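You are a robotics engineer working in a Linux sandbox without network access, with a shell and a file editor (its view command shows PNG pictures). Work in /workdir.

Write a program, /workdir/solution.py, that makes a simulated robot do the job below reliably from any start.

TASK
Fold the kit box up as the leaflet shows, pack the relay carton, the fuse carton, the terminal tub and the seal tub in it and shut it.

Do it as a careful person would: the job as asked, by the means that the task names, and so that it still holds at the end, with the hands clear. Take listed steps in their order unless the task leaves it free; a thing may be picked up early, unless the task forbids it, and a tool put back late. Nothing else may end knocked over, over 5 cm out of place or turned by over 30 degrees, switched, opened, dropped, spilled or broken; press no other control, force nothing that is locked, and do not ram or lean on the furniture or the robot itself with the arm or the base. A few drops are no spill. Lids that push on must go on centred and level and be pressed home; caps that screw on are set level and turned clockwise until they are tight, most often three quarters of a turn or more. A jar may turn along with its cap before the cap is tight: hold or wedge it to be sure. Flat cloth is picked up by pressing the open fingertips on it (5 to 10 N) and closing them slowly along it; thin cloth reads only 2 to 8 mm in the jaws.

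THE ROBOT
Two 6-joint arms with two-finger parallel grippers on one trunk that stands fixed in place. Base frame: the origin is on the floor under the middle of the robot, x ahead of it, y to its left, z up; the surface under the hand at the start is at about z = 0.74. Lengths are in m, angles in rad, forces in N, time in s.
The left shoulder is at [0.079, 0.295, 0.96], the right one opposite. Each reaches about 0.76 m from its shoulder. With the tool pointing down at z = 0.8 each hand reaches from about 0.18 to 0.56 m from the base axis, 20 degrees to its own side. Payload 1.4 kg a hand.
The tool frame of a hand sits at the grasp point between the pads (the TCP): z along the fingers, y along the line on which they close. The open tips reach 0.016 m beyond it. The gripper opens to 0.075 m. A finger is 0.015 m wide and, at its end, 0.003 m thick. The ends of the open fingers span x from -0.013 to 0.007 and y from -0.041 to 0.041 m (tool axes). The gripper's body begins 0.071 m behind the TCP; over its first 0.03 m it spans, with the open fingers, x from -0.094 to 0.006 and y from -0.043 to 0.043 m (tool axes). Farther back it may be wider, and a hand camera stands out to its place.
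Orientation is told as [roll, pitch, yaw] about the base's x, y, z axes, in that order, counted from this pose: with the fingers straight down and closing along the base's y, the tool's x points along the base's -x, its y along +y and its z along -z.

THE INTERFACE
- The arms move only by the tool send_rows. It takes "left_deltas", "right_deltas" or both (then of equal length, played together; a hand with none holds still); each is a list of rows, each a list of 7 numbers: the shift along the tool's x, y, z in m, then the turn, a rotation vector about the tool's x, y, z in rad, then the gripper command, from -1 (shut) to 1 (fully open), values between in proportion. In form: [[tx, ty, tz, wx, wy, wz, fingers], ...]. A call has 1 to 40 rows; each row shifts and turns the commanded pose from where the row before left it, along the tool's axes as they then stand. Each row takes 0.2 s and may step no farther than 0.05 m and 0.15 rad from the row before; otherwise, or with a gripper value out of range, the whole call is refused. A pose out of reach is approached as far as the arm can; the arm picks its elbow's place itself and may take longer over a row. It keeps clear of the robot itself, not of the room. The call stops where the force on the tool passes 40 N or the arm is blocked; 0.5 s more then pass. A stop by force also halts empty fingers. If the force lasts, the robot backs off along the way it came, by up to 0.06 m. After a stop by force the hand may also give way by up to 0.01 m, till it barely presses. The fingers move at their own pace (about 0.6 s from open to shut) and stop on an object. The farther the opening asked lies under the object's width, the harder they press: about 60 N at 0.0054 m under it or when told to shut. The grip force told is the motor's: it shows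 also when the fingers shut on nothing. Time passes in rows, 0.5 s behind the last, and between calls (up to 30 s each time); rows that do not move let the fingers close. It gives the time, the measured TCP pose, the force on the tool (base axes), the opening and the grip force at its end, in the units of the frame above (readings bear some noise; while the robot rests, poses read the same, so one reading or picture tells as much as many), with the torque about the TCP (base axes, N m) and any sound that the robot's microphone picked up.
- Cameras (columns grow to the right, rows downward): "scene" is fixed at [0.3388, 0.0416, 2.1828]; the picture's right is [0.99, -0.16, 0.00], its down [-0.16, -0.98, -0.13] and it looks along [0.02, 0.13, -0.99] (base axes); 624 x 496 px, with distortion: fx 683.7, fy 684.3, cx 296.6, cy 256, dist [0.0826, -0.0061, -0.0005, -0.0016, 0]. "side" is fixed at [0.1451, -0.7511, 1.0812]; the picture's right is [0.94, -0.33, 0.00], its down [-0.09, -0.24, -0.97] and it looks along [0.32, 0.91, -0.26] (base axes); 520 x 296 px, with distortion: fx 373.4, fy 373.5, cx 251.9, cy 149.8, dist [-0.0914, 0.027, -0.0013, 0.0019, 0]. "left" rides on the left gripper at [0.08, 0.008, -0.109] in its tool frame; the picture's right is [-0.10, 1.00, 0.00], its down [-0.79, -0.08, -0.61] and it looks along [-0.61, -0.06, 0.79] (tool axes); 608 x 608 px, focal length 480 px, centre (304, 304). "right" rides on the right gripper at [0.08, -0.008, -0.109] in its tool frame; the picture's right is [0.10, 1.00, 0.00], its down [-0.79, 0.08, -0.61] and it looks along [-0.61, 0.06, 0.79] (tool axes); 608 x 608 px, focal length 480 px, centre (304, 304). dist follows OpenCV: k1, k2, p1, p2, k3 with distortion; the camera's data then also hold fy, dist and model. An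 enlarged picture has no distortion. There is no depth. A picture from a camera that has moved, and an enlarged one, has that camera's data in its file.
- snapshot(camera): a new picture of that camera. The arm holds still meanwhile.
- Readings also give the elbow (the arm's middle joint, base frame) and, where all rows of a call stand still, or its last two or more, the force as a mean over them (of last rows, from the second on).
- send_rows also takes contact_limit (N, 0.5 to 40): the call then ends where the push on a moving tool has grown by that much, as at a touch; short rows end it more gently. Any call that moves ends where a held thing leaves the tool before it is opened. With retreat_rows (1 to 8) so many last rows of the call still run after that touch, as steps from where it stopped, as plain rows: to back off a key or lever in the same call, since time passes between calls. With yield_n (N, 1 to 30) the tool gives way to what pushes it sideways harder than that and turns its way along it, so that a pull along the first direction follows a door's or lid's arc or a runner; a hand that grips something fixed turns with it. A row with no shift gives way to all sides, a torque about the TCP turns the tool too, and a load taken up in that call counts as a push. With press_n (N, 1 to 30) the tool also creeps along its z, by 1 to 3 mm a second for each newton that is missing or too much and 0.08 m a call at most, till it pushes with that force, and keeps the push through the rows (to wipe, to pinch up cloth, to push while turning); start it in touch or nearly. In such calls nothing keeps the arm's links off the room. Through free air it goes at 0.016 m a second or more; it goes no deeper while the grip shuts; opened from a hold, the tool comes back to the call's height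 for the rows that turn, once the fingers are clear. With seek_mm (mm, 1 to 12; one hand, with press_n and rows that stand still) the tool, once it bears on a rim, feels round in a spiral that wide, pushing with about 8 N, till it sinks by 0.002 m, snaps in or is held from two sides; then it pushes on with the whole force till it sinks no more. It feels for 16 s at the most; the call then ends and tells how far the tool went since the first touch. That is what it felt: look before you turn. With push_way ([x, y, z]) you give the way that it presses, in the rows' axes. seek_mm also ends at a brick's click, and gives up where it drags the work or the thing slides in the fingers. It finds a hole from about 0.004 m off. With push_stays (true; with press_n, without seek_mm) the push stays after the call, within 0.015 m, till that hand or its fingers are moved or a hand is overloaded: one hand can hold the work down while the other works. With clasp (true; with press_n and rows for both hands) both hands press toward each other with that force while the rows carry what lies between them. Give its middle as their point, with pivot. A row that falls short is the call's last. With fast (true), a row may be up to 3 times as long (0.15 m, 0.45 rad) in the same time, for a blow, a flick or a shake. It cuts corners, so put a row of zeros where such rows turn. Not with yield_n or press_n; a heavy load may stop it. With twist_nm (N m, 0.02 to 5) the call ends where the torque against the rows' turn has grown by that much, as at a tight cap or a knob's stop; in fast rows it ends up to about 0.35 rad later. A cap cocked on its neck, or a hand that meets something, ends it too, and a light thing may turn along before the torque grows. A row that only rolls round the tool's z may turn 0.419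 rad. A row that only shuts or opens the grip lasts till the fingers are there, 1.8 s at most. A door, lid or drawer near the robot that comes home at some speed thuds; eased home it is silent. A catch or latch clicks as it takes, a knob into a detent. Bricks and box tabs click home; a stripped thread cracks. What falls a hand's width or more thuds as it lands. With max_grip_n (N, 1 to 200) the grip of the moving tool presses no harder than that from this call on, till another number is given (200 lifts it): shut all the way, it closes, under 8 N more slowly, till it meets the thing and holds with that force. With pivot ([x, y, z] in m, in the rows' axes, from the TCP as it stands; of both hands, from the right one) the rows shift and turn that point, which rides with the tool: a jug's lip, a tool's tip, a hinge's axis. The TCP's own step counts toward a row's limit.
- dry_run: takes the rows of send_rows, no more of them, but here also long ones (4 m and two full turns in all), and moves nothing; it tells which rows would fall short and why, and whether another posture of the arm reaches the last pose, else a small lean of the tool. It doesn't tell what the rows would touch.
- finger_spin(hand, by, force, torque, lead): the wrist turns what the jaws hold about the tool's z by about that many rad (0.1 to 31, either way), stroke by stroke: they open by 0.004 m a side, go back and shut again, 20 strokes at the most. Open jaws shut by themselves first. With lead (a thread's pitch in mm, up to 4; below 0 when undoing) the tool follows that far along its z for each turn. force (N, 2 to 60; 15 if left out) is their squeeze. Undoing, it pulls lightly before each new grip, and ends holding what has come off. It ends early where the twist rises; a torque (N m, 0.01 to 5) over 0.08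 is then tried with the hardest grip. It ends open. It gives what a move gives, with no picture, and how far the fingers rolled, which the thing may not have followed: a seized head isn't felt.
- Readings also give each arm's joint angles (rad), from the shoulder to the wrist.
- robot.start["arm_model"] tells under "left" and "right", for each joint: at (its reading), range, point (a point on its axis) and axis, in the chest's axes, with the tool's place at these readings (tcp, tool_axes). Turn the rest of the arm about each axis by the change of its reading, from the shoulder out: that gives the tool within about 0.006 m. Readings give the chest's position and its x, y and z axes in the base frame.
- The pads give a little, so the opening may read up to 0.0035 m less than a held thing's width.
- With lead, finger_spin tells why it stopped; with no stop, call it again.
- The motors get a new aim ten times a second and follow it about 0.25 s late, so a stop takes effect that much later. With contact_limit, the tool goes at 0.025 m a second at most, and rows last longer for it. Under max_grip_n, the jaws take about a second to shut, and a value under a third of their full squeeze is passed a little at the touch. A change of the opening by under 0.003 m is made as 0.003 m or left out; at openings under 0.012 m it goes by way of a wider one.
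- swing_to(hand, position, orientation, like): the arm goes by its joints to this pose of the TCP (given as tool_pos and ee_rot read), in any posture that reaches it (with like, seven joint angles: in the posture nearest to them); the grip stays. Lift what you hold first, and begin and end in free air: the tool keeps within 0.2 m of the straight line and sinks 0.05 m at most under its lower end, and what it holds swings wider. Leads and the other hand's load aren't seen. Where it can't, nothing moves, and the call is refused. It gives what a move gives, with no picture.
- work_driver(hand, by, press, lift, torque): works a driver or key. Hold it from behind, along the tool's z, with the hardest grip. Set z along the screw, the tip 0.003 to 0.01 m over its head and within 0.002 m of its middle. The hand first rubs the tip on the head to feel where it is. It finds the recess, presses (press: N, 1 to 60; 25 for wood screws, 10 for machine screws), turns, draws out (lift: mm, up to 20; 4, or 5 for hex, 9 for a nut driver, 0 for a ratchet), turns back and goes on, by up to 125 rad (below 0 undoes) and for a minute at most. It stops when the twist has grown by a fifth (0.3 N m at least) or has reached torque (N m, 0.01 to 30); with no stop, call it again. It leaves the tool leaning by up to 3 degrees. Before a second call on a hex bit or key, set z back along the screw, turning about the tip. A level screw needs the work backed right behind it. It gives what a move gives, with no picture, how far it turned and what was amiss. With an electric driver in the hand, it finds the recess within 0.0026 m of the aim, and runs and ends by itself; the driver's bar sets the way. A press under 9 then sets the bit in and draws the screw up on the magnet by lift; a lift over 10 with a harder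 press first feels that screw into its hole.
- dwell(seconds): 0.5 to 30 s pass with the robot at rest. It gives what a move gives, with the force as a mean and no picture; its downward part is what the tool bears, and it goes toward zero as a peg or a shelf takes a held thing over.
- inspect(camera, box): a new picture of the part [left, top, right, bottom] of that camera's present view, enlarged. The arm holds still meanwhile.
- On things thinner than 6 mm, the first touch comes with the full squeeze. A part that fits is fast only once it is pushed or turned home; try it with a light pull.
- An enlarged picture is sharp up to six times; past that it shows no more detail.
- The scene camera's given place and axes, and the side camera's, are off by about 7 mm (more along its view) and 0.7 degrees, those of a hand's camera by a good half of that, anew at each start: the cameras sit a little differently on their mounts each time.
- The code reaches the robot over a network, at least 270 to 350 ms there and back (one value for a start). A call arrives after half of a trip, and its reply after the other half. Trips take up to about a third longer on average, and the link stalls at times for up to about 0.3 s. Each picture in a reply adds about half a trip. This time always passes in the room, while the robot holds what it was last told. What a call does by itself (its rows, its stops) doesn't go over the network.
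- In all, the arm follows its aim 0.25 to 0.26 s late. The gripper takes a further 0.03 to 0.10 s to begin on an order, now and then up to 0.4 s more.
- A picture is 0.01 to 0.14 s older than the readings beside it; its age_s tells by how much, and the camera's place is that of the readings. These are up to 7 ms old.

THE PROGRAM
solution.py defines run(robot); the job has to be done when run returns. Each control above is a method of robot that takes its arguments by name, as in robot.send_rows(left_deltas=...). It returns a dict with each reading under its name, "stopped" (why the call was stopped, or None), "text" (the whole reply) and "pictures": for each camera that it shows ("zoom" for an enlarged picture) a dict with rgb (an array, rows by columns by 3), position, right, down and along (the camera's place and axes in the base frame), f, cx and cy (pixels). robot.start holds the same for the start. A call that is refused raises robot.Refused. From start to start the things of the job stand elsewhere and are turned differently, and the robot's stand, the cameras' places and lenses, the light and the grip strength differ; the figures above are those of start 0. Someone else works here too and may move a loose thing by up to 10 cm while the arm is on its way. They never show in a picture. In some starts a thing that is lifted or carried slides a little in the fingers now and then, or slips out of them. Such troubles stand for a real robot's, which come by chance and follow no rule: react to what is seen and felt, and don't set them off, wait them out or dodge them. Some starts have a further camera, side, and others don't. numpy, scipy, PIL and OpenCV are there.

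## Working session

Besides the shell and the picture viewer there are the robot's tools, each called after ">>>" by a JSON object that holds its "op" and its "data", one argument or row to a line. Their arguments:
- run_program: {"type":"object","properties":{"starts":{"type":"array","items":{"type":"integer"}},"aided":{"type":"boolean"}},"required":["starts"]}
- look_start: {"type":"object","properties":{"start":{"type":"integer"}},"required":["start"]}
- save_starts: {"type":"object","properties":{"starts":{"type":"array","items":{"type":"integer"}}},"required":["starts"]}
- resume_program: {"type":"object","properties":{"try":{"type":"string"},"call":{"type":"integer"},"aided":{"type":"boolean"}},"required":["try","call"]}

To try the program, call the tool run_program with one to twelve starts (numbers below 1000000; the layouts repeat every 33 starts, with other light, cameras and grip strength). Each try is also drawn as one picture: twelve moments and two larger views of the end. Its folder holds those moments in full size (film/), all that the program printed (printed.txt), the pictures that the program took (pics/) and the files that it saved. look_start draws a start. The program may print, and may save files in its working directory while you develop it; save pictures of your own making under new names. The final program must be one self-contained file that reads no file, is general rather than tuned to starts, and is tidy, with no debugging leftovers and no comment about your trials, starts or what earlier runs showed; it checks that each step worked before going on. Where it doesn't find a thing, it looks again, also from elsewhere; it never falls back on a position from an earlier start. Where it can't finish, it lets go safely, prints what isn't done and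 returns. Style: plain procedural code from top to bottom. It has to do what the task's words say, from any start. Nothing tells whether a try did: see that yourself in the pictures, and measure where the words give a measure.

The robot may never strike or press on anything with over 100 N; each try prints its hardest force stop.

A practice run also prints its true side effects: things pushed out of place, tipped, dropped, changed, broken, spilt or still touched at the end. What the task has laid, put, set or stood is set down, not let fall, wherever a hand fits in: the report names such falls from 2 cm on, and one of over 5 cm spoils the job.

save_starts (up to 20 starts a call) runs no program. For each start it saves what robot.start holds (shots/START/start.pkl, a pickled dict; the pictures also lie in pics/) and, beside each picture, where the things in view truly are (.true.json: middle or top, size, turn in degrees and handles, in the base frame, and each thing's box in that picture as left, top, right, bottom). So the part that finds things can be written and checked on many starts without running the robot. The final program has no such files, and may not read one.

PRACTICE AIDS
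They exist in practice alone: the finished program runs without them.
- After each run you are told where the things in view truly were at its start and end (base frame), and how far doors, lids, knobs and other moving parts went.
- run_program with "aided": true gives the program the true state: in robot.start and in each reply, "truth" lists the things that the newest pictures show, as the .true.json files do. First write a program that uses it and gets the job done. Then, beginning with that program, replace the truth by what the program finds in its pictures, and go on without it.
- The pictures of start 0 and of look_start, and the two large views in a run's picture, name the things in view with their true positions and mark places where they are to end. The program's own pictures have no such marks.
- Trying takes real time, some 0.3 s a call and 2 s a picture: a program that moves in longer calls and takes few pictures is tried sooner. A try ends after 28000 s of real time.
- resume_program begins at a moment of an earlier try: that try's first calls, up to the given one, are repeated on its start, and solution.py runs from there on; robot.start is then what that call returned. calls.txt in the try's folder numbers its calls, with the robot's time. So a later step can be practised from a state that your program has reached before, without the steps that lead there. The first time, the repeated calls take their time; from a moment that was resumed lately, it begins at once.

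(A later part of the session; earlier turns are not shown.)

View /workdir/view/sheet0.jpg

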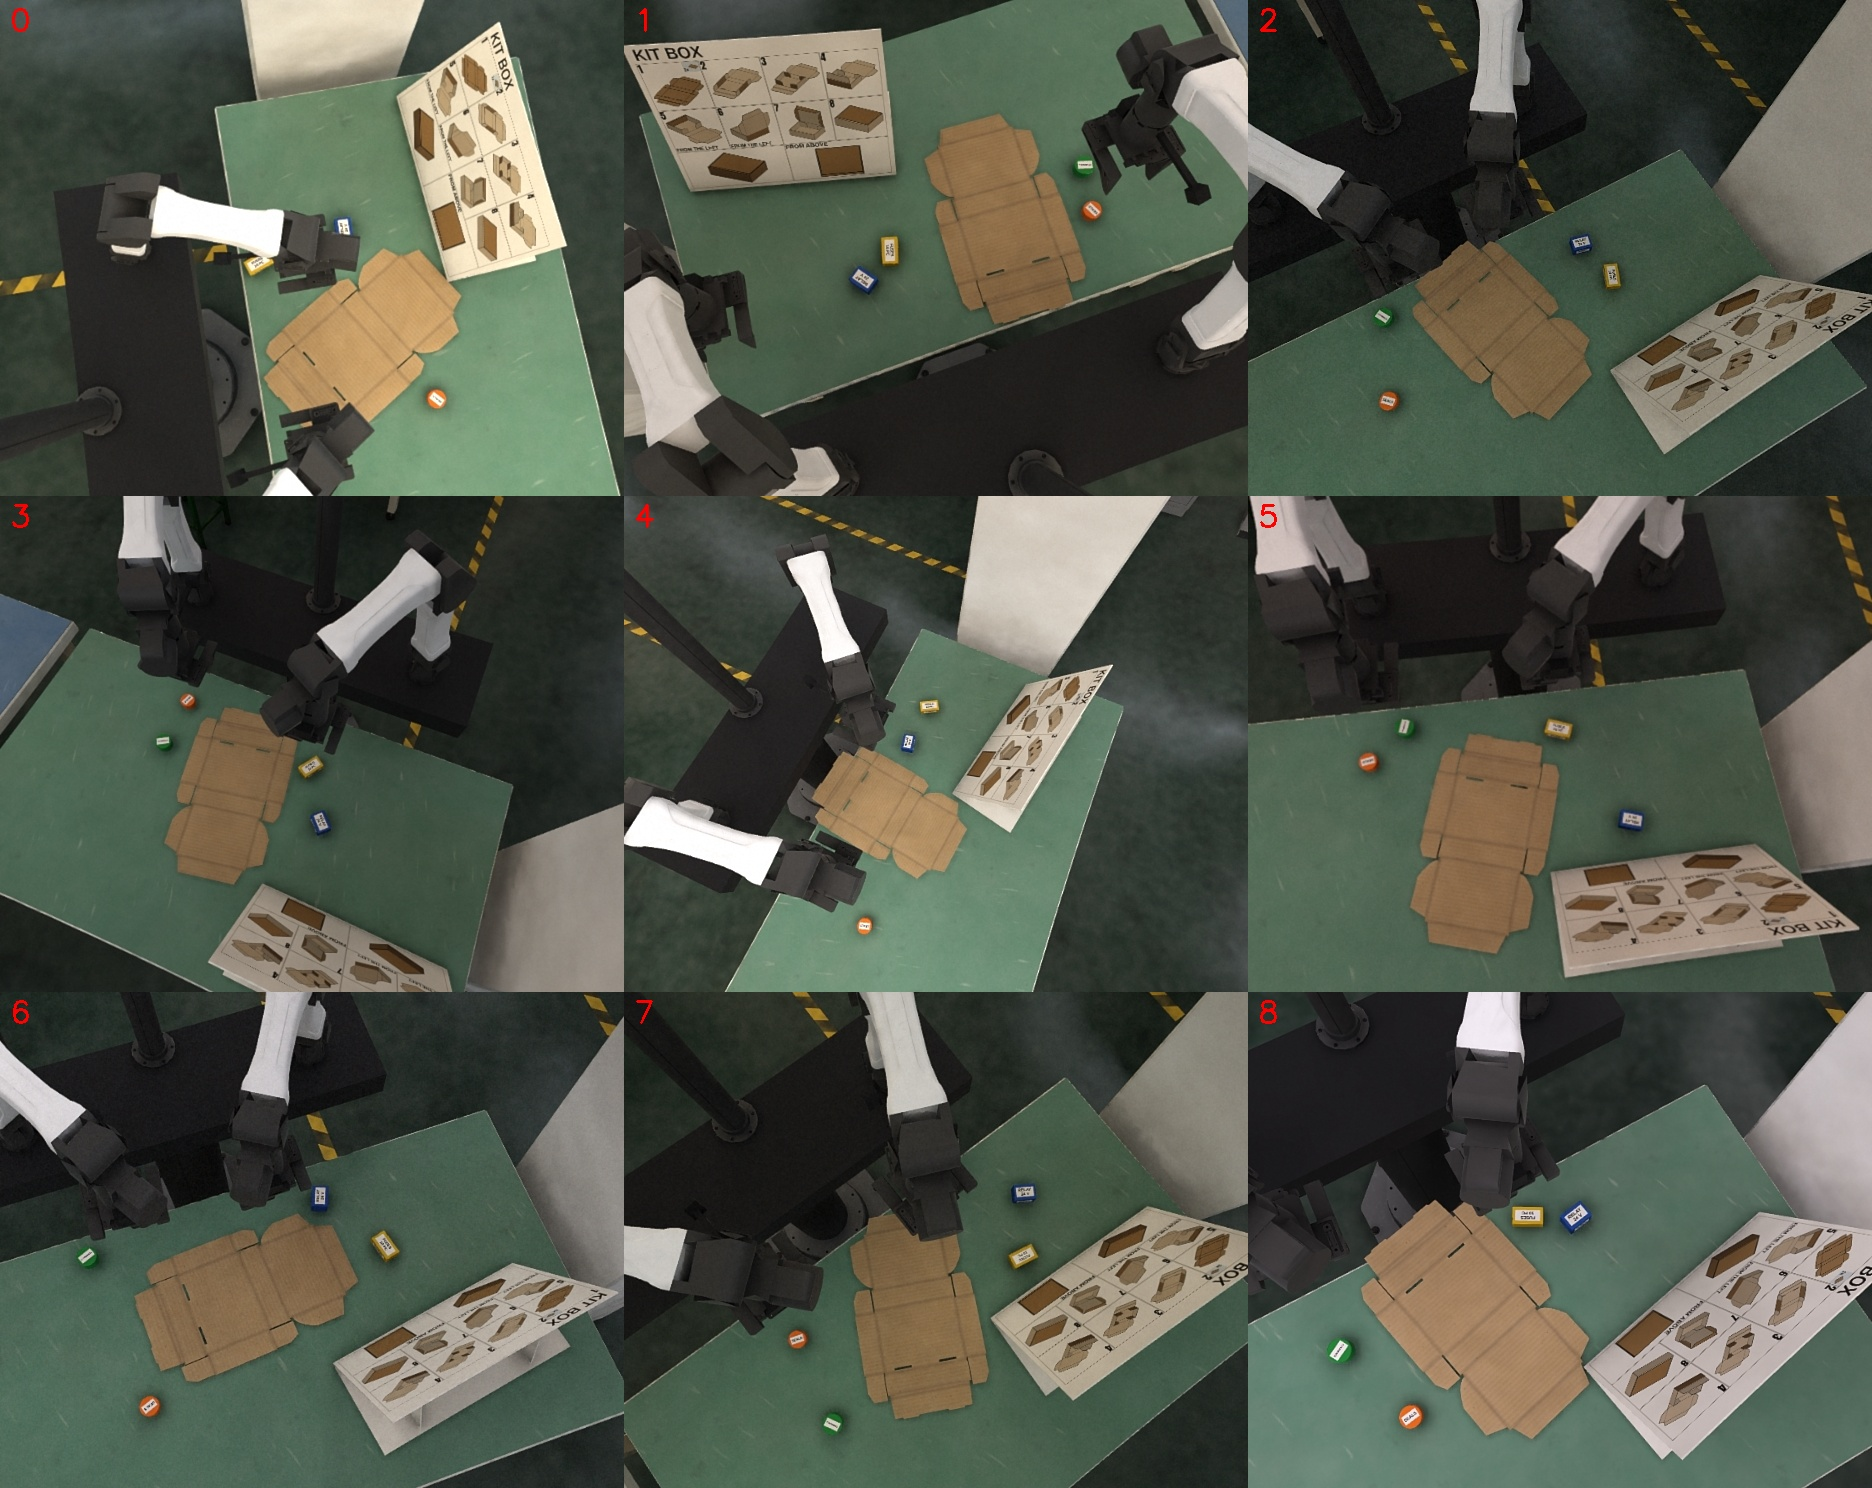

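View /workdir/view/sheet1.jpg

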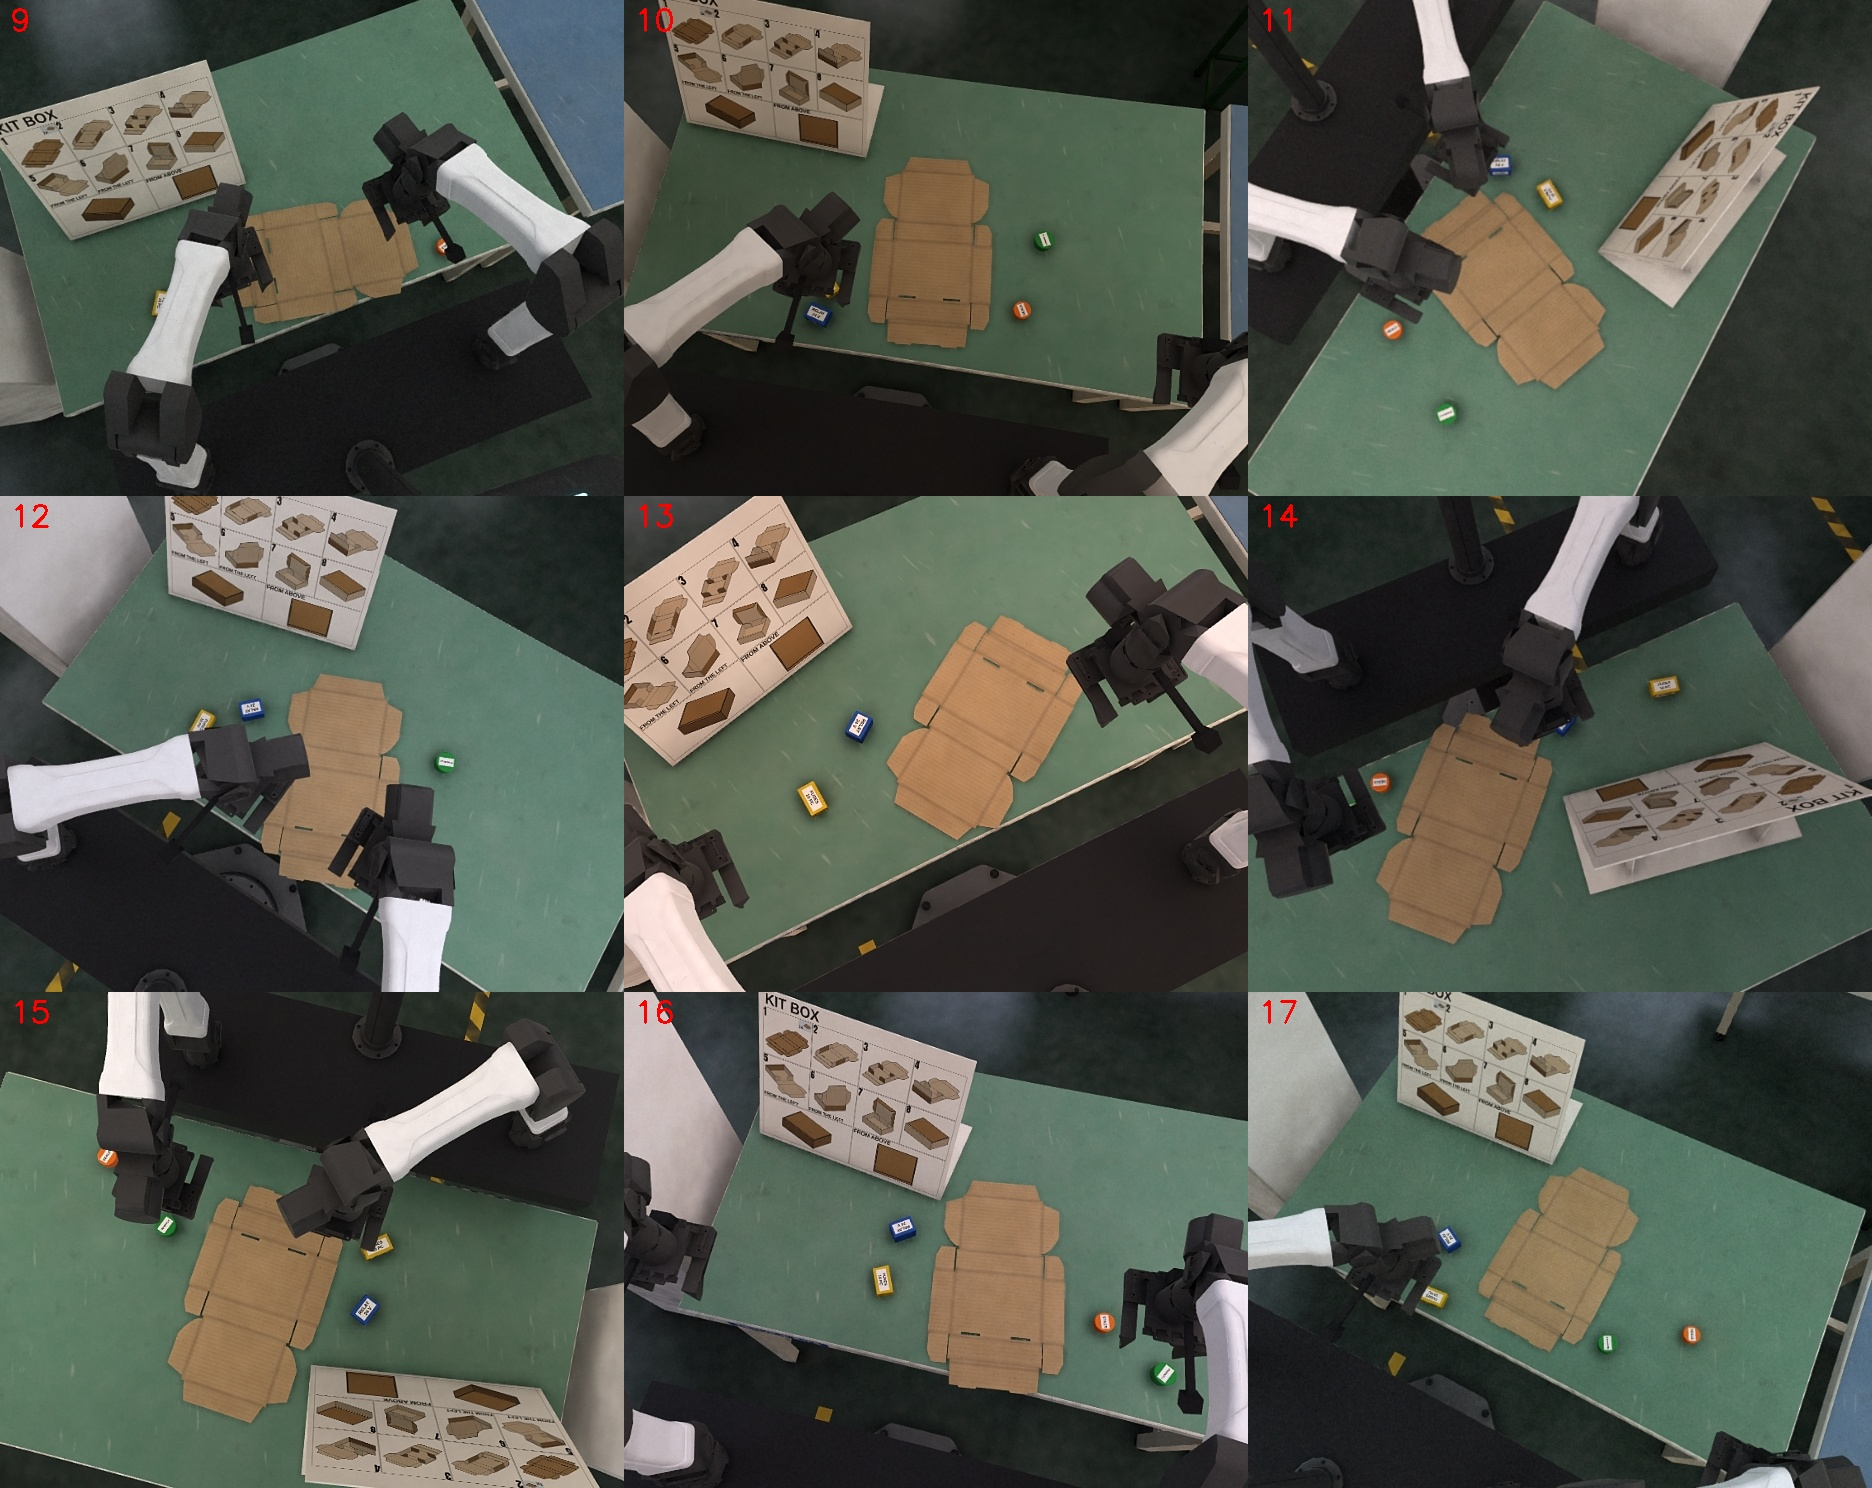

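```bash
cd /workdir; cat > solution.py <<'E'
import numpy as np, cv2
def run(robot):
    for k,box in enumerate([(0,25,140,135),(130,25,280,135),(0,90,140,195),(130,90,280,195),(280,100,480,330)]):
        r=robot.inspect(camera='scene',box=list(box))
        print(r['text'])
        print({a:(b if a!='rgb' else b.shape) for a,b in r['pictures']['zoom'].items()})
E
python3 -c "
import pickle
for i in range(35):
    s=pickle.load(open(f'shots/{i}/start.pkl','rb'))
    p=s['pictures']['scene']; q=s['pictures']['side']
    print(i,p['rgb'].shape,p['position'],p['f'],q['position'],q['rgb'].shape,s['chest position'],s['left_tool_pos'],s['right_tool_pos'], s['pictures']['left']['rgb'].shape, s['pictures']['left']['f'])
"
```

```text
0 (496, 624, 3) [0.3388 0.0416 2.1828] 683.7 [ 0.1451 -0.7511  1.0812] (296, 520, 3) [0.0, -0.0002, 0.9599] [0.3352, 0.211, 0.9505] [0.3077, -0.1202, 0.9518] (608, 608, 3) 480.3
1 (496, 624, 3) [0.1457 0.1215 1.7932] 544.1 [ 0.6595 -0.8286  1.145 ] (296, 520, 3) [-0.0, 0.0001, 0.96] [0.2997, 0.3986, 0.9503] [0.3453, -0.3112, 0.9524] (608, 608, 3) 480.3
2 (496, 624, 3) [ 0.7419 -0.0157  1.7833] 471.3 [-0.0683  0.8595  1.1383] (296, 520, 3) [0.0001, -0.0002, 0.9599] [0.3104, 0.1219, 0.9518] [0.3201, -0.0913, 0.9517] (608, 608, 3) 480.3
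3 (496, 624, 3) [0.7095 0.2523 1.7681] 438.5 [-0.182   0.7735  1.2416] (296, 520, 3) [-0.0, -0.0, 0.9599] [0.3091, 0.1234, 0.9522] [0.293, -0.1588, 0.9873] (608, 608, 3) 480.3
4 (496, 624, 3) [ 0.5677 -0.1966  1.7978] 371.9 [-0.0369  0.7306  1.2713] (296, 520, 3) [0.0001, -0.0003, 0.9599] [0.2702, 0.0468, 0.9535] [0.3515, -0.2758, 0.9523] (608, 608, 3) 480.3
5 (496, 624, 3) [ 0.7107 -0.0303  1.7969] 506.8 [-0.3384 -1.8345  1.7891] (296, 520, 3) [0.0, 0.0, 0.9601] [0.2703, 0.048, 0.9535] [0.2948, -0.2618, 1.016] (608, 608, 3) 480.3
6 (496, 624, 3) [ 0.8501 -0.021   2.0766] 683.7 [ 0.2596 -0.7248  1.1754] (296, 520, 3) [-0.0, 0.0, 0.9599] [0.3143, 0.1102, 0.9532] [0.3102, -0.1197, 0.9893] (608, 608, 3) 480.3
7 (496, 624, 3) [0.4847 0.0577 1.7971] 484.0 [ 0.0572 -0.6348  1.1628] (296, 520, 3) [0.0001, -0.0, 0.96] [0.2828, 0.1772, 1.0256] [0.2574, -0.088, 1.0095] (608, 608, 3) 480.3
8 (496, 624, 3) [0.6287 0.01   1.7438] 578.9 [0.1027 0.8563 1.0495] (296, 520, 3) [0.0, 0.0, 0.9599] [0.3191, 0.1029, 0.9518] [0.2854, -0.1728, 1.0066] (608, 608, 3) 480.3
9 (496, 624, 3) [0.1335 0.0633 1.8249] 486.8 [-0.1197 -1.1453  1.2618] (296, 520, 3) [-0.0, 0.0, 0.9598] [0.3148, 0.1092, 0.9534] [0.3243, -0.2238, 0.9522] (608, 608, 3) 480.3
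10 (496, 624, 3) [ 0.1427 -0.1124  1.8892] 547.4 [ 0.5096 -1.008   1.1416] (296, 520, 3) [-0.0002, -0.0, 0.9599] [0.3124, 0.1076, 0.9536] [0.2301, -0.4969, 0.9852] (608, 608, 3) 480.3
11 (496, 624, 3) [ 0.6537 -0.3188  2.1441] 683.7 [0.1797 0.2017 1.8121] (296, 520, 3) [-0.0001, -0.0002, 0.9599] [0.2745, 0.0103, 0.9533] [0.3213, -0.2291, 1.0214] (608, 608, 3) 480.3
12 (496, 624, 3) [ 0.2594 -0.0743  1.848 ] 541.6 [ 0.2367 -0.9132  1.0589] (296, 520, 3) [0.0, -0.0, 0.9599] [0.2681, 0.0588, 1.0019] [0.2826, -0.1764, 1.013] (608, 608, 3) 480.3
13 (496, 624, 3) [0.1827 0.1581 1.8449] 618.5 [ 0.3281 -0.9634  1.2653] (296, 520, 3) [-0.0, 0.0, 0.96] [0.3024, 0.3945, 0.9525] [0.3048, -0.25, 1.0107] (608, 608, 3) 480.3
14 (496, 624, 3) [ 0.5574 -0.1052  1.7645] 525.0 [-0.3349  1.3655  1.4472] (296, 520, 3) [0.0001, 0.0, 0.9599] [0.2743, -0.009, 0.9546] [0.3175, -0.3576, 1.0026] (608, 608, 3) 480.3
15 (496, 624, 3) [0.5336 0.007  1.8965] 601.4 [-0.0794 -1.2091  1.451 ] (296, 520, 3) [-0.0, -0.0, 0.9601] [0.2739, 0.0171, 0.9541] [0.2998, -0.2551, 0.9527] (608, 608, 3) 480.3
16 (496, 624, 3) [ 0.1303 -0.0283  1.8034] 563.0 [ 1.2552 -0.4719  1.1427] (296, 520, 3) [0.0, 0.0, 0.9599] [0.2958, 0.41, 0.9503] [0.3767, -0.3217, 0.951] (608, 608, 3) 480.3
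17 (496, 624, 3) [ 0.1782 -0.3033  1.8736] 527.4 [-0.5459 -1.5198  1.4028] (296, 520, 3) [0.0002, -0.0002, 0.9599] [0.2719, 0.0356, 0.9527] [0.2274, -0.6076, 0.9521] (608, 608, 3) 480.3
18 (496, 624, 3) [ 0.2059 -0.067   1.8642] 458.5 [ 1.1272 -0.7222  1.1487] (296, 520, 3) [-0.0001, 0.0001, 0.9599] [0.2728, 0.4477, 1.0122] [0.2521, -0.4783, 0.9864] (608, 608, 3) 480.3
19 (496, 624, 3) [0.4156 0.213  1.8298] 390.8 [0.0255 0.8317 1.3572] (296, 520, 3) [-0.0003, 0.0001, 0.9601] [0.2751, 0.4493, 0.9889] [0.3571, -0.1677, 0.9528] (608, 608, 3) 480.3
20 (496, 624, 3) [0.4807 0.1841 1.9446] 317.6 [-0.223   0.855   1.2205] (296, 520, 3) [0.0001, 0.0004, 0.96] [0.2671, 0.2895, 0.9518] [0.388, -0.4216, 0.9448] (608, 608, 3) 480.3
21 (496, 624, 3) [0.1339 0.0588 1.7463] 518.4 [0.02   0.7823 1.1411] (296, 520, 3) [-0.0002, -0.0, 0.9598] [0.2827, 0.4325, 0.9758] [0.3816, -0.2532, 0.9528] (608, 608, 3) 480.3
22 (496, 624, 3) [ 0.191  -0.4433  1.7389] 452.7 [ 0.3495 -1.2993  1.2313] (296, 520, 3) [-0.0, -0.0001, 0.96] [0.2743, -0.0029, 0.9546] [0.2916, -0.4113, 1.0306] (608, 608, 3) 480.3
23 (496, 624, 3) [0.4754 0.186  2.1942] 580.1 [ 0.105  -0.7374  1.2142] (296, 520, 3) [0.0001, -0.0001, 0.96] [0.2958, 0.1573, 0.9818] [0.3232, -0.0864, 0.9525] (608, 608, 3) 480.3
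24 (496, 624, 3) [0.1691 0.0832 1.8079] 547.6 [-0.0489  0.929   1.1079] (296, 520, 3) [0.0, -0.0001, 0.96] [0.2517, 0.4827, 0.9527] [0.3221, -0.0838, 0.9519] (608, 608, 3) 480.3
25 (496, 624, 3) [ 0.2341 -0.1021  1.7416] 575.6 [-0.1089  0.8098  1.0798] (296, 520, 3) [-0.0, 0.0, 0.9601] [0.3381, 0.2066, 0.952] [0.3051, -0.1328, 0.9904] (608, 608, 3) 480.3
26 (496, 624, 3) [0.6363 0.0254 1.8446] 522.6 [-0.2398 -1.0607  1.2031] (296, 520, 3) [0.0001, -0.0001, 0.9598] [0.2948, 0.4117, 0.9729] [0.3433, -0.2559, 0.9902] (608, 608, 3) 480.3
27 (496, 624, 3) [ 0.1598 -0.0562  1.8179] 683.7 [-0.1565 -1.1961  1.1981] (296, 520, 3) [0.0001, -0.0001, 0.9603] [0.2743, 0.0121, 0.9539] [0.2994, -0.2561, 0.9524] (608, 608, 3) 480.3
28 (496, 624, 3) [ 0.6742 -0.0741  1.7588] 575.9 [ 0.1941 -0.8992  1.1563] (296, 520, 3) [0.0001, -0.0002, 0.96] [0.3233, 0.083, 0.9539] [0.3199, -0.23, 0.9908] (608, 608, 3) 480.3
29 (496, 624, 3) [0.6794 0.2783 1.7628] 379.3 [-0.173   0.7722  1.1333] (296, 520, 3) [0.0002, -0.0, 0.9601] [0.2927, 0.1643, 1.002] [0.3604, -0.1599, 0.9512] (608, 608, 3) 480.3
30 (496, 624, 3) [ 0.6068 -0.1374  1.7932] 492.0 [-0.0185  0.7821  1.1958] (296, 520, 3) [-0.0, 0.0, 0.9598] [0.2744, -0.0048, 0.9544] [0.2655, -0.2909, 0.9759] (608, 608, 3) 480.3
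31 (496, 624, 3) [ 0.2084 -0.3309  1.7644] 436.5 [ 0.2316 -1.257   1.2524] (296, 520, 3) [-0.0, -0.0001, 0.96] [0.2936, 0.4105, 0.9504] [0.2982, -0.2568, 1.0068] (608, 608, 3) 480.3
32 (496, 624, 3) [ 0.0362 -0.1251  2.2292] 683.7 [ 0.4361 -1.08    1.1306] (296, 520, 3) [0.0001, 0.0001, 0.9599] [0.3114, 0.3666, 0.9497] [0.2876, -0.3568, 0.9518] (608, 608, 3) 480.3
33 (496, 624, 3) [0.2016 0.0943 1.8191] 543.0 [-0.0177  0.8698  1.2852] (296, 520, 3) [0.0, -0.0002, 0.9601] [0.3306, 0.214, 0.9506] [0.3254, -0.0757, 0.9513] (608, 608, 3) 480.3
34 (496, 624, 3) [ 0.5548 -0.2648  1.7775] 549.7 [-0.0517 -0.0594  2.1056] (296, 520, 3) [0.0001, -0.0001, 0.9599] [0.2752, 0.0161, 0.955] [0.291, -0.2665, 0.9527] (608, 608, 3) 480.3
```

>>> {"op": "run_program", "data": {
  "starts": [1],
  "aided": true
}}

```text
start 1: the program ran to its end; ended at 3 s after 5 calls; force stops 0; side effects: none; picture: runs/003_start1/film.png
truly, at the start (base frame, m): kit box middle [0.365, -0.138, 0.741], turned -94.0 degrees; relay carton middle [0.379, 0.165, 0.755], turned 36.0 degrees; kit box inside top [0.367, -0.138, 0.743], turned -94.0 degrees; fuse carton middle [0.418, 0.097, 0.75], turned 164.0 degrees; terminal tub middle [0.453, -0.335, 0.753], turned -108.0 degrees; seal tub middle [0.36, -0.313, 0.751], turned 23.0 degrees; kit box right side middle [0.358, -0.246, 0.741], turned to 0.0 degrees (shut 90.0, open 0.0); kit box right front ear middle [0.268, -0.24, 0.741], turned to -0.0 degrees (shut 90.0, open 0.0); kit box right back ear middle [0.446, -0.251, 0.741], turned to 0.0 degrees (shut 90.0, open 0.0); kit box front wall middle [0.277, -0.132, 0.741], turned to -0.0 degrees (shut 90.0, open 0.0); kit box right lid wing middle [0.533, -0.247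, 0.741], turned to 0.0 degrees (shut 90.0, open 0.0); kit box back wall middle [0.453, -0.144, 0.741], turned to -0.0 degrees (shut 90.0, open 0.0); kit box wall top middle [0.252, -0.131, 0.741], turned to -0.0 degrees (shut 90.0, open 0.0); kit box inner wall middle [0.228, -0.129, 0.741], turned to 0.0 degrees (shut 90.0, open 0.0); kit box lid middle [0.536, -0.149, 0.741], turned to -0.0 degrees (shut 90.0, open 0.0); kit box left side middle [0.372, -0.03, 0.741], turned to 0.0 degrees (shut 90.0, open 0.0)
truly, at the end (base frame, m): kit box middle [0.365, -0.138, 0.741], turned -94.0 degrees; relay carton middle [0.379, 0.165, 0.755], turned 36.0 degrees; kit box inside top [0.367, -0.138, 0.743], turned -94.0 degrees; fuse carton middle [0.418, 0.097, 0.75], turned 164.0 degrees; terminal tub middle [0.453, -0.335, 0.753], turned -108.0 degrees; seal tub middle [0.36, -0.313, 0.751], turned 23.0 degrees; kit box right side middle [0.358, -0.246, 0.741], turned to 0.0 degrees (shut 90.0, open 0.0); kit box right front ear middle [0.268, -0.24, 0.741], turned to -0.0 degrees (shut 90.0, open 0.0); kit box right back ear middle [0.446, -0.251, 0.741], turned to 0.0 degrees (shut 90.0, open 0.0); kit box front wall middle [0.277, -0.132, 0.741], turned to -0.0 degrees (shut 90.0, open 0.0); kit box right lid wing middle [0.533, -0.247, 0.741], turned to 0.0 degrees (shut 90.0, open 0.0); kit box back wall middle [0.453, -0.144, 0.741], turned to -0.0 degrees (shut 90.0, open 0.0); kit box wall top middle [0.252, -0.131, 0.741], turned to -0.0 degrees (shut 90.0, open 0.0); kit box inner wall middle [0.228, -0.129, 0.741], turned to 0.0 degrees (shut 90.0, open 0.0); kit box lid middle [0.536, -0.149, 0.741], turned to -0.0 degrees (shut 90.0, open 0.0); kit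 box left side middle [0.372, -0.03, 0.741], turned to 0.0 degrees (shut 90.0, open 0.0)
truly, parts that move: kit box right side turns from 90 (shut) to 0 (open) degrees: 0 at the start, 0 to 0 on the way, 0 at the end; kit box right front ear turns from 90 (shut) to 0 (open) degrees: -0 at the start, -0 to -0 on the way, -0 at the end; kit box right back ear turns from 90 (shut) to 0 (open) degrees: 0 at the start, 0 to 0 on the way, 0 at the end; kit box front wall turns from 90 (shut) to 0 (open) degrees: -0 at the start, -0 to -0 on the way, -0 at the end; kit box right lid wing turns from 90 (shut) to 0 (open) degrees: 0 at the start, 0 to 0 on the way, 0 at the end; kit box back wall turns from 90 (shut) to 0 (open) degrees: -0 at the start, -0 to -0 on the way, -0 at the end; kit box wall top turns from 90 (shut) to 0 (open) degrees: -0 at the start, -0 to -0 on the way, -0 at the end; kit box inner wall turns from 90 (shut) to 0 (open) degrees: 0 at the start, 0 to 0 on the way, 0 at the end
4.58 times; it has an f, cx and cy of its own
{'position': array([0.1457, 0.1215, 1.7932]), 'right': array([-0.3312, -0.9435,  0.    ]), 'down': array([-0.9147,  0.3211, -0.2455]), 'along': array([ 0.2316, -0.0813, -0.9694]), 'f': 2492.6, 'cx': 1322.7, 'cy': 1034.6, 'age_s': 0.105, 'rgb': (497, 624, 3)}
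4.21 times; it has an f, cx and cy of its own
{'position': array([0.1457, 0.1215, 1.7932]), 'right': array([-0.3312, -0.9435,  0.    ]), 'down': array([-0.9147,  0.3211, -0.2455]), 'along': array([ 0.2316, -0.0813, -0.9694]), 'f': 2290.2, 'cx': 692.0, 'cy': 977.8, 'age_s': 0.082, 'rgb': (497, 624, 3)}
4.63 times; it has an f, cx and cy of its own
{'position': array([0.1457, 0.1215, 1.7932]), 'right': array([-0.3312, -0.9435,  0.    ]), 'down': array([-0.9147,  0.3211, -0.2455]), 'along': array([ 0.2316, -0.0813, -0.9694]), 'f': 2519.1, 'cx': 1337.7, 'cy': 763.8, 'age_s': 0.089, 'rgb': (497, 624, 3)}
4.20 times; it has an f, cx and cy of its own
{'position': array([0.1457, 0.1215, 1.7932]), 'right': array([-0.3312, -0.9435,  0.    ]), 'down': array([-0.9147,  0.3211, -0.2455]), 'along': array([ 0.2316, -0.0813, -0.9694]), 'f': 2286.4, 'cx': 692.9, 'cy': 720.7, 'age_s': 0.076, 'rgb': (497, 624, 3)}
2.17 times; it has an f, cx and cy of its own
{'position': array([0.1457, 0.1215, 1.7932]), 'right': array([-0.3312, -0.9435,  0.    ]), 'down': array([-0.9147,  0.3211, -0.2455]), 'along': array([ 0.2316, -0.0813, -0.9694]), 'f': 1182.3, 'cx': 132.3, 'cy': 336.1, 'age_s': 0.089, 'rgb': (497, 624, 3)}
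```

```bash
cd /workdir; ls -R runs/003_start1 | head -40; cat runs/003_start1/calls.txt; python3 -c "
import cv2,glob,numpy as np
f=sorted(glob.glob('runs/003_start1/pics/*zoom*.png')); print(f)
a=[cv2.imread(x) for x in f]
cv2.imwrite('view/leaf.png',cv2.resize(np.vstack([np.hstack(a[:2]),np.hstack(a[2:4])]),None,fx=1.4,fy=1.4,interpolation=cv2.INTER_CUBIC))
"
```

```text
runs/003_start1:
calls.txt
film
film.png
pics
printed.txt
solution.py

runs/003_start1/film:
00_0s.png
01_0s.png
02_0s.png
03_0s.png
04_0s.png
05_0s.png
06_3s.png
07_3s.png
08_3s.png
09_3s.png
10_3s.png
11_3s.png

runs/003_start1/pics:
000_left.json
000_left.png
000_right.json
000_right.png
000_scene.json
000_scene.png
000_side.json
000_side.png
001_zoom.json
001_zoom.png
002_zoom.json
002_zoom.png
003_zoom.json
003_zoom.png
004_zoom.json
004_zoom.png
005_zoom.json
1 0.2 s inspect
2 0.7 s inspect
3 1.3 s inspect
4 1.8 s inspect
5 2.3 s inspect
['runs/003_start1/pics/001_zoom.png', 'runs/003_start1/pics/002_zoom.png', 'runs/003_start1/pics/003_zoom.png', 'runs/003_start1/pics/004_zoom.png', 'runs/003_start1/pics/005_zoom.png']
```

View /workdir/view/leaf.png

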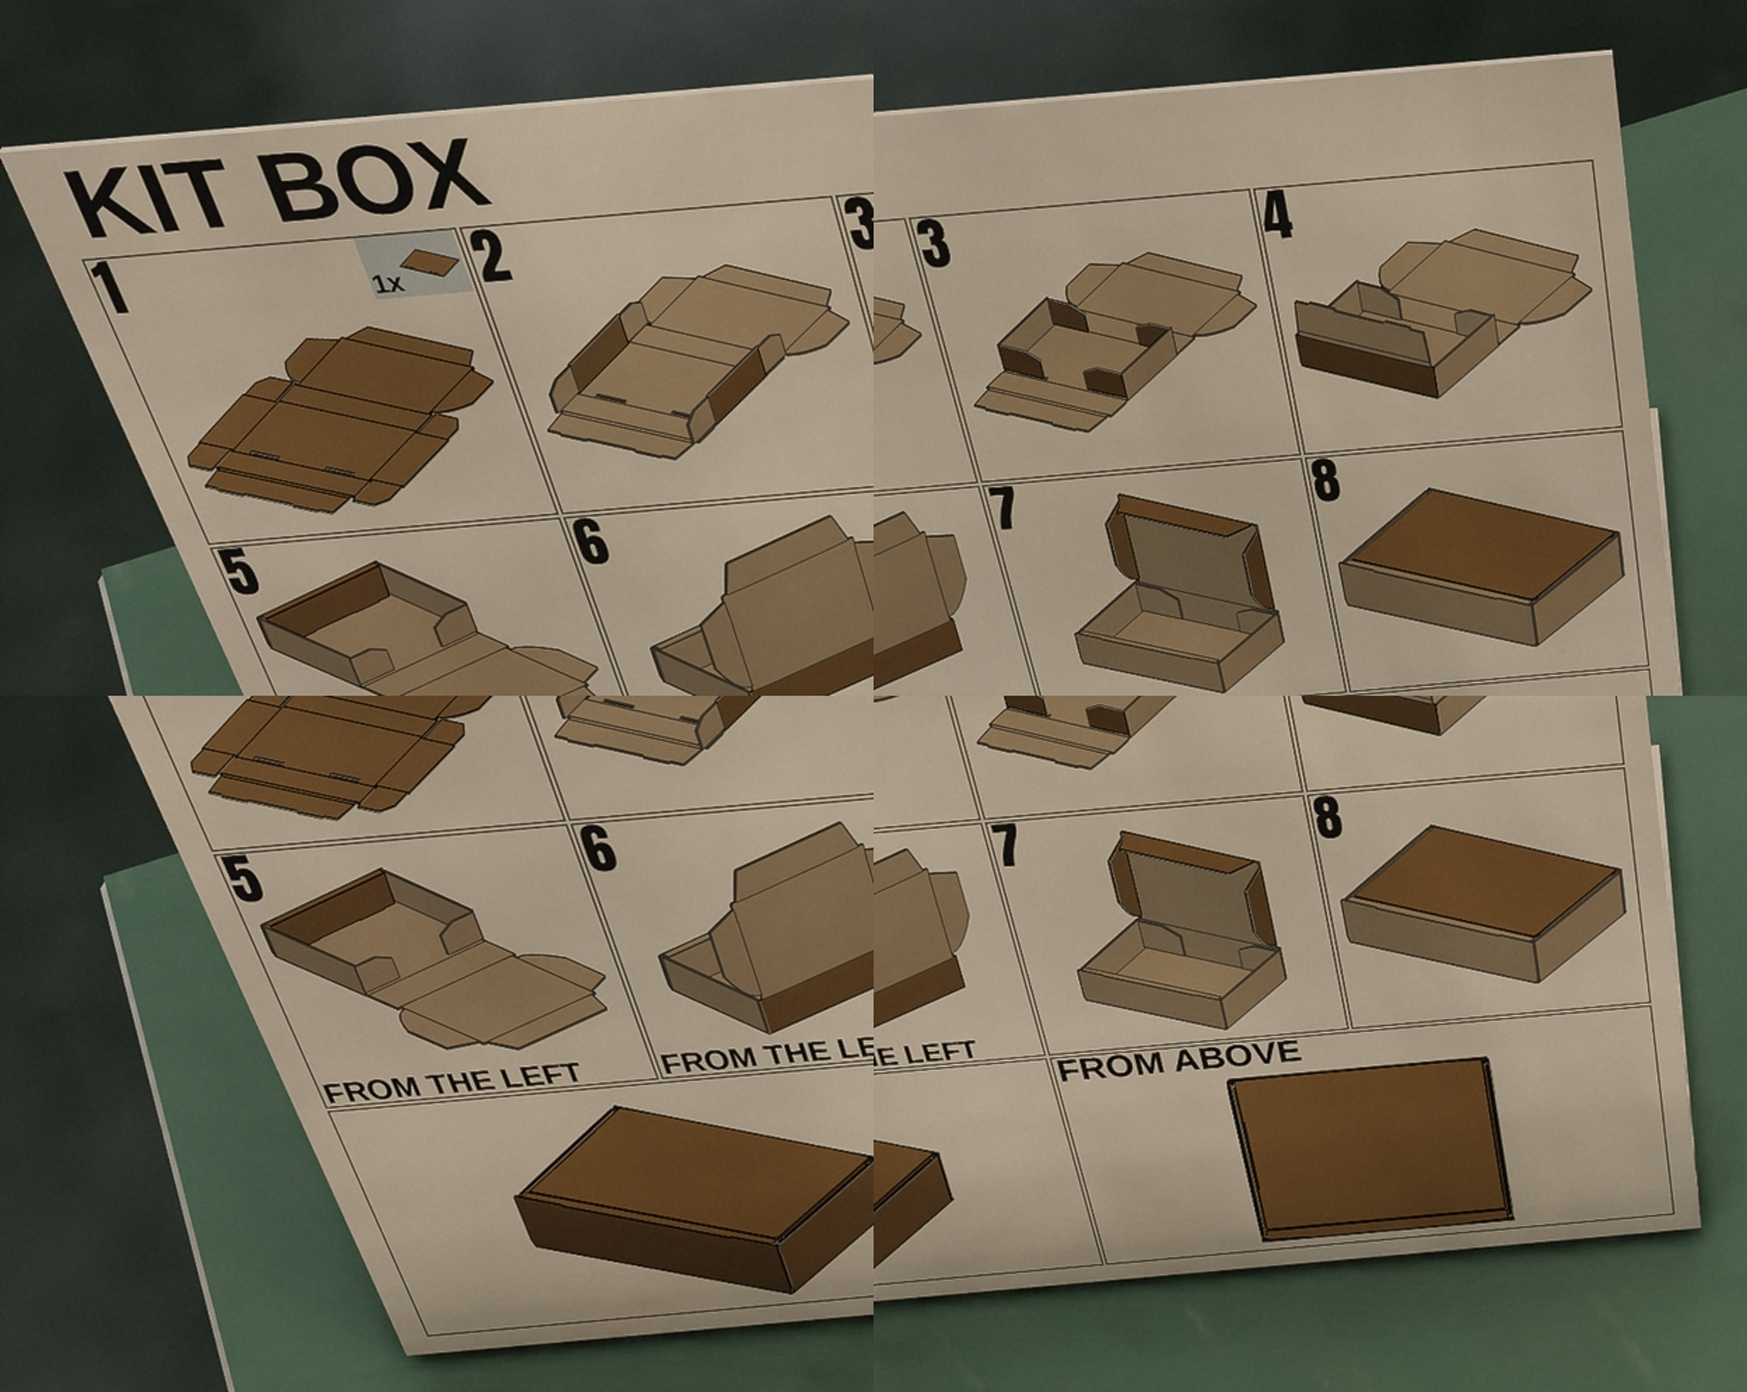

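```bash
cd /workdir; cat > tools/geo.py <<'E'
import pickle,json,glob,numpy as np,cv2,collections
D=collections.defaultdict(lambda: collections.defaultdict(list))
for i in range(33):
    T={}
    for f in glob.glob(f'shots/{i}/pics/*.true.json'):
        for t in json.load(open(f))['things']: T[t['name']]=t
    c=np.array(T['kit box']['centre'])
    # yaw from far parts
    P={n:np.array(t['centre']) for n,t in T.items() if 'axis' in t}
    y=np.radians(T['kit box']['yaw'])
    if 'kit box back wall' in P and 'kit box inner wall' in P:
        d=P['kit box back wall']-P['kit box inner wall']; y=np.arctan2(d[1],d[0])-np.pi/2
    R=np.array([[np.cos(y),np.sin(y),0],[-np.sin(y),np.cos(y),0],[0,0,1]])
    for n,t in T.items():
        if 'axis' in t:
            D[n]['centre'].append(R@(np.array(t['centre'])-c))
            D[n]['pivot'].append(R@(np.array(t['pivot'])-c))
            D[n]['axis'].append(R@(np.array(t['axis']))/1000)
            D[n]['so'].append(np.array(t['shut_open'])/1000)
            if 'handles' in t: D[n]['h'].append(R@(np.array(t['handles'][0])-c))
    D['inside']['top'].append(R@(np.array(T['kit box inside']['top'])-c))
    print(i,[k for k in T if 'axis' not in T[k] and k not in('kit box','kit box inside','relay carton','fuse carton','terminal tub','seal tub')],c[2],end=';')
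print()
for n,d in D.items():
    print(n,{k:(np.mean(v,0)*1000).round(1).tolist() for k,v in d.items()},len(list(d.values())[0]))
E
python3 tools/geo.py
```

```text
0 [] 0.741;1 [] 0.741;2 [] 0.741;3 [] 0.741;4 [] 0.741;5 [] 0.741;6 [] 0.741;7 [] 0.741;8 [] 0.741;9 [] 0.741;10 [] 0.741;11 [] 0.741;12 [] 0.741;13 [] 0.741;14 [] 0.741;15 [] 0.741;16 [] 0.741;17 [] 0.741;18 [] 0.741;19 [] 0.741;20 [] 0.741;21 [] 0.741;22 [] 0.741;23 [] 0.741;24 [] 0.741;25 [] 0.741;26 [] 0.741;27 [] 0.741;28 [] 0.741;29 [] 0.741;30 [] 0.741;31 [] 0.741;32 [] 0.741;
kit box inner wall {'centre': [-0.1, -137.6, 0.0], 'pivot': [0.0, -116.4, 0.0], 'axis': [-1.0, -0.0, 0.0], 'so': [90.0, 0.0], 'h': [0.0, -150.6, 0.0]} 28
kit box wall top {'centre': [-0.0, -113.2, 0.0], 'pivot': [-0.1, -109.5, 0.0], 'axis': [-1.0, -0.0, 0.0], 'so': [90.0, 0.0]} 29
kit box front wall {'centre': [-0.1, -88.2, 0.0], 'pivot': [-0.1, -66.6, 0.0], 'axis': [-1.0, -0.0, 0.0], 'so': [90.0, 0.0]} 30
kit box left side {'centre': [-108.2, -0.1, 0.0], 'pivot': [-86.5, -0.0, 0.0], 'axis': [-0.0, 1.0, 0.0], 'so': [90.0, 0.0]} 30
kit box right front ear {'centre': [108.0, -90.2, 0.0], 'pivot': [108.7, -63.1, 0.0], 'axis': [-1.0, -0.0, 0.0], 'so': [90.0, 0.0], 'h': [103.8, -111.1, 0.0]} 28
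kit box left back ear {'centre': [-107.9, 87.5, 0.0], 'pivot': [-108.9, 63.1, 0.0], 'axis': [1.0, 0.0, 0.0], 'so': [90.0, 0.0], 'h': [-99.1, 105.7, 0.0]} 22
kit box left front ear {'centre': [-108.0, -90.4, 0.0], 'pivot': [-108.8, -63.2, 0.0], 'axis': [-1.0, -0.0, 0.0], 'so': [90.0, 0.0], 'h': [-99.0, -111.2, 0.0]} 28
kit box right side {'centre': [108.1, 0.1, 0.0], 'pivot': [86.5, 0.0, 0.0], 'axis': [0.0, -1.0, 0.0], 'so': [90.0, 0.0]} 31
kit box left lid wing {'centre': [-98.2, 174.0, 0.0], 'pivot': [-82.2, 171.5, 0.0], 'axis': [-0.0, 1.0, 0.0], 'so': [90.0, 0.0], 'h': [-109.1, 183.7, 0.0]} 12
kit box back wall {'centre': [-0.1, 88.3, 0.0], 'pivot': [-0.0, 66.6, 0.0], 'axis': [1.0, 0.0, 0.0], 'so': [90.0, 0.0]} 31
inside {'top': [-0.0, 1.8, 2.0]} 33
kit box right back ear {'centre': [107.8, 87.6, 0.0], 'pivot': [108.6, 63.3, 0.0], 'axis': [1.0, 0.0, 0.0], 'so': [90.0, 0.0], 'h': [103.7, 105.8, 0.0]} 23
kit box right lid wing {'centre': [97.9, 174.0, 0.0], 'pivot': [82.0, 171.3, 0.0], 'axis': [0.0, -1.0, 0.0], 'so': [90.0, 0.0], 'h': [108.9, 183.8, 0.0]} 15
kit box lid {'centre': [-0.1, 171.5, 0.0], 'pivot': [0.1, 109.8, 0.0], 'axis': [1.0, 0.0, 0.0], 'so': [90.0, 0.0]} 8
kit box lid flap {'centre': [-0.2, 249.9, 0.0], 'pivot': [0.1, 232.7, 0.0], 'axis': [1.0, 0.0, 0.0], 'so': [90.0, 0.0], 'h': [-0.0, 259.6, 0.0]} 5
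```

View /workdir/runs/003_start1/film.png

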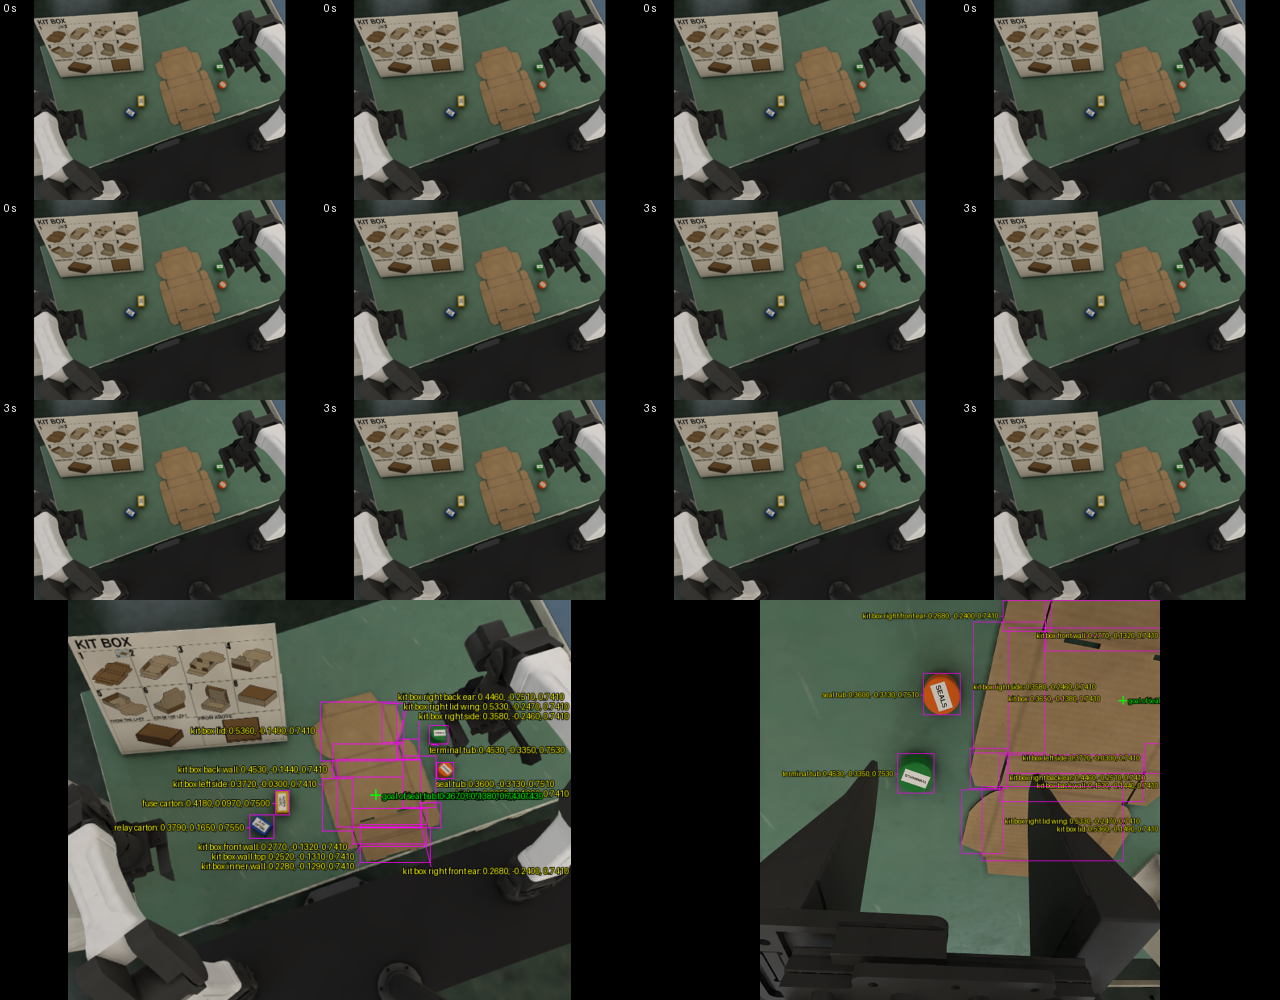

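```bash
cd /workdir; cat > solution.py <<'E'
import numpy as np, cv2
def proj(p,X):
    d=np.asarray(X)-p['position']; x=d@p['right']/(d@p['along']); y=d@p['down']/(d@p['along'])
    return p['cx']+p['f']*x,p['cy']+p['f']*y
def run(robot):
    for k,box in enumerate([(285,105,435,225),(300,210,470,330)]):
        r=robot.inspect(camera='scene',box=list(box))
    for h in ('right',):
      for cam in ('side','scene'):
        u,v=proj(robot.start['pictures'][cam],np.array(robot.start[h+'_tool_pos'])+[0,0,0.07])
        print(u,v)
        r=robot.inspect(camera=cam,box=[int(u-75),max(0,int(v-75)),int(u+75),int(v+75)])
    r=robot.inspect(camera='right',box=[250,0,550,300])
    r=robot.send_rows(right_deltas=[[0,0,0,0,0,0,-1]]*3)
    print(r['text'])
    print(r.keys(), r['pictures'].keys())
    print(r['truth'])
    r=robot.dry_run(right_deltas=[[0,0,0.1,0,0,0,-1],[0.6,0,0.1,0,0,0,-1]])
    print(r)
E
```

```text
(no output)
```

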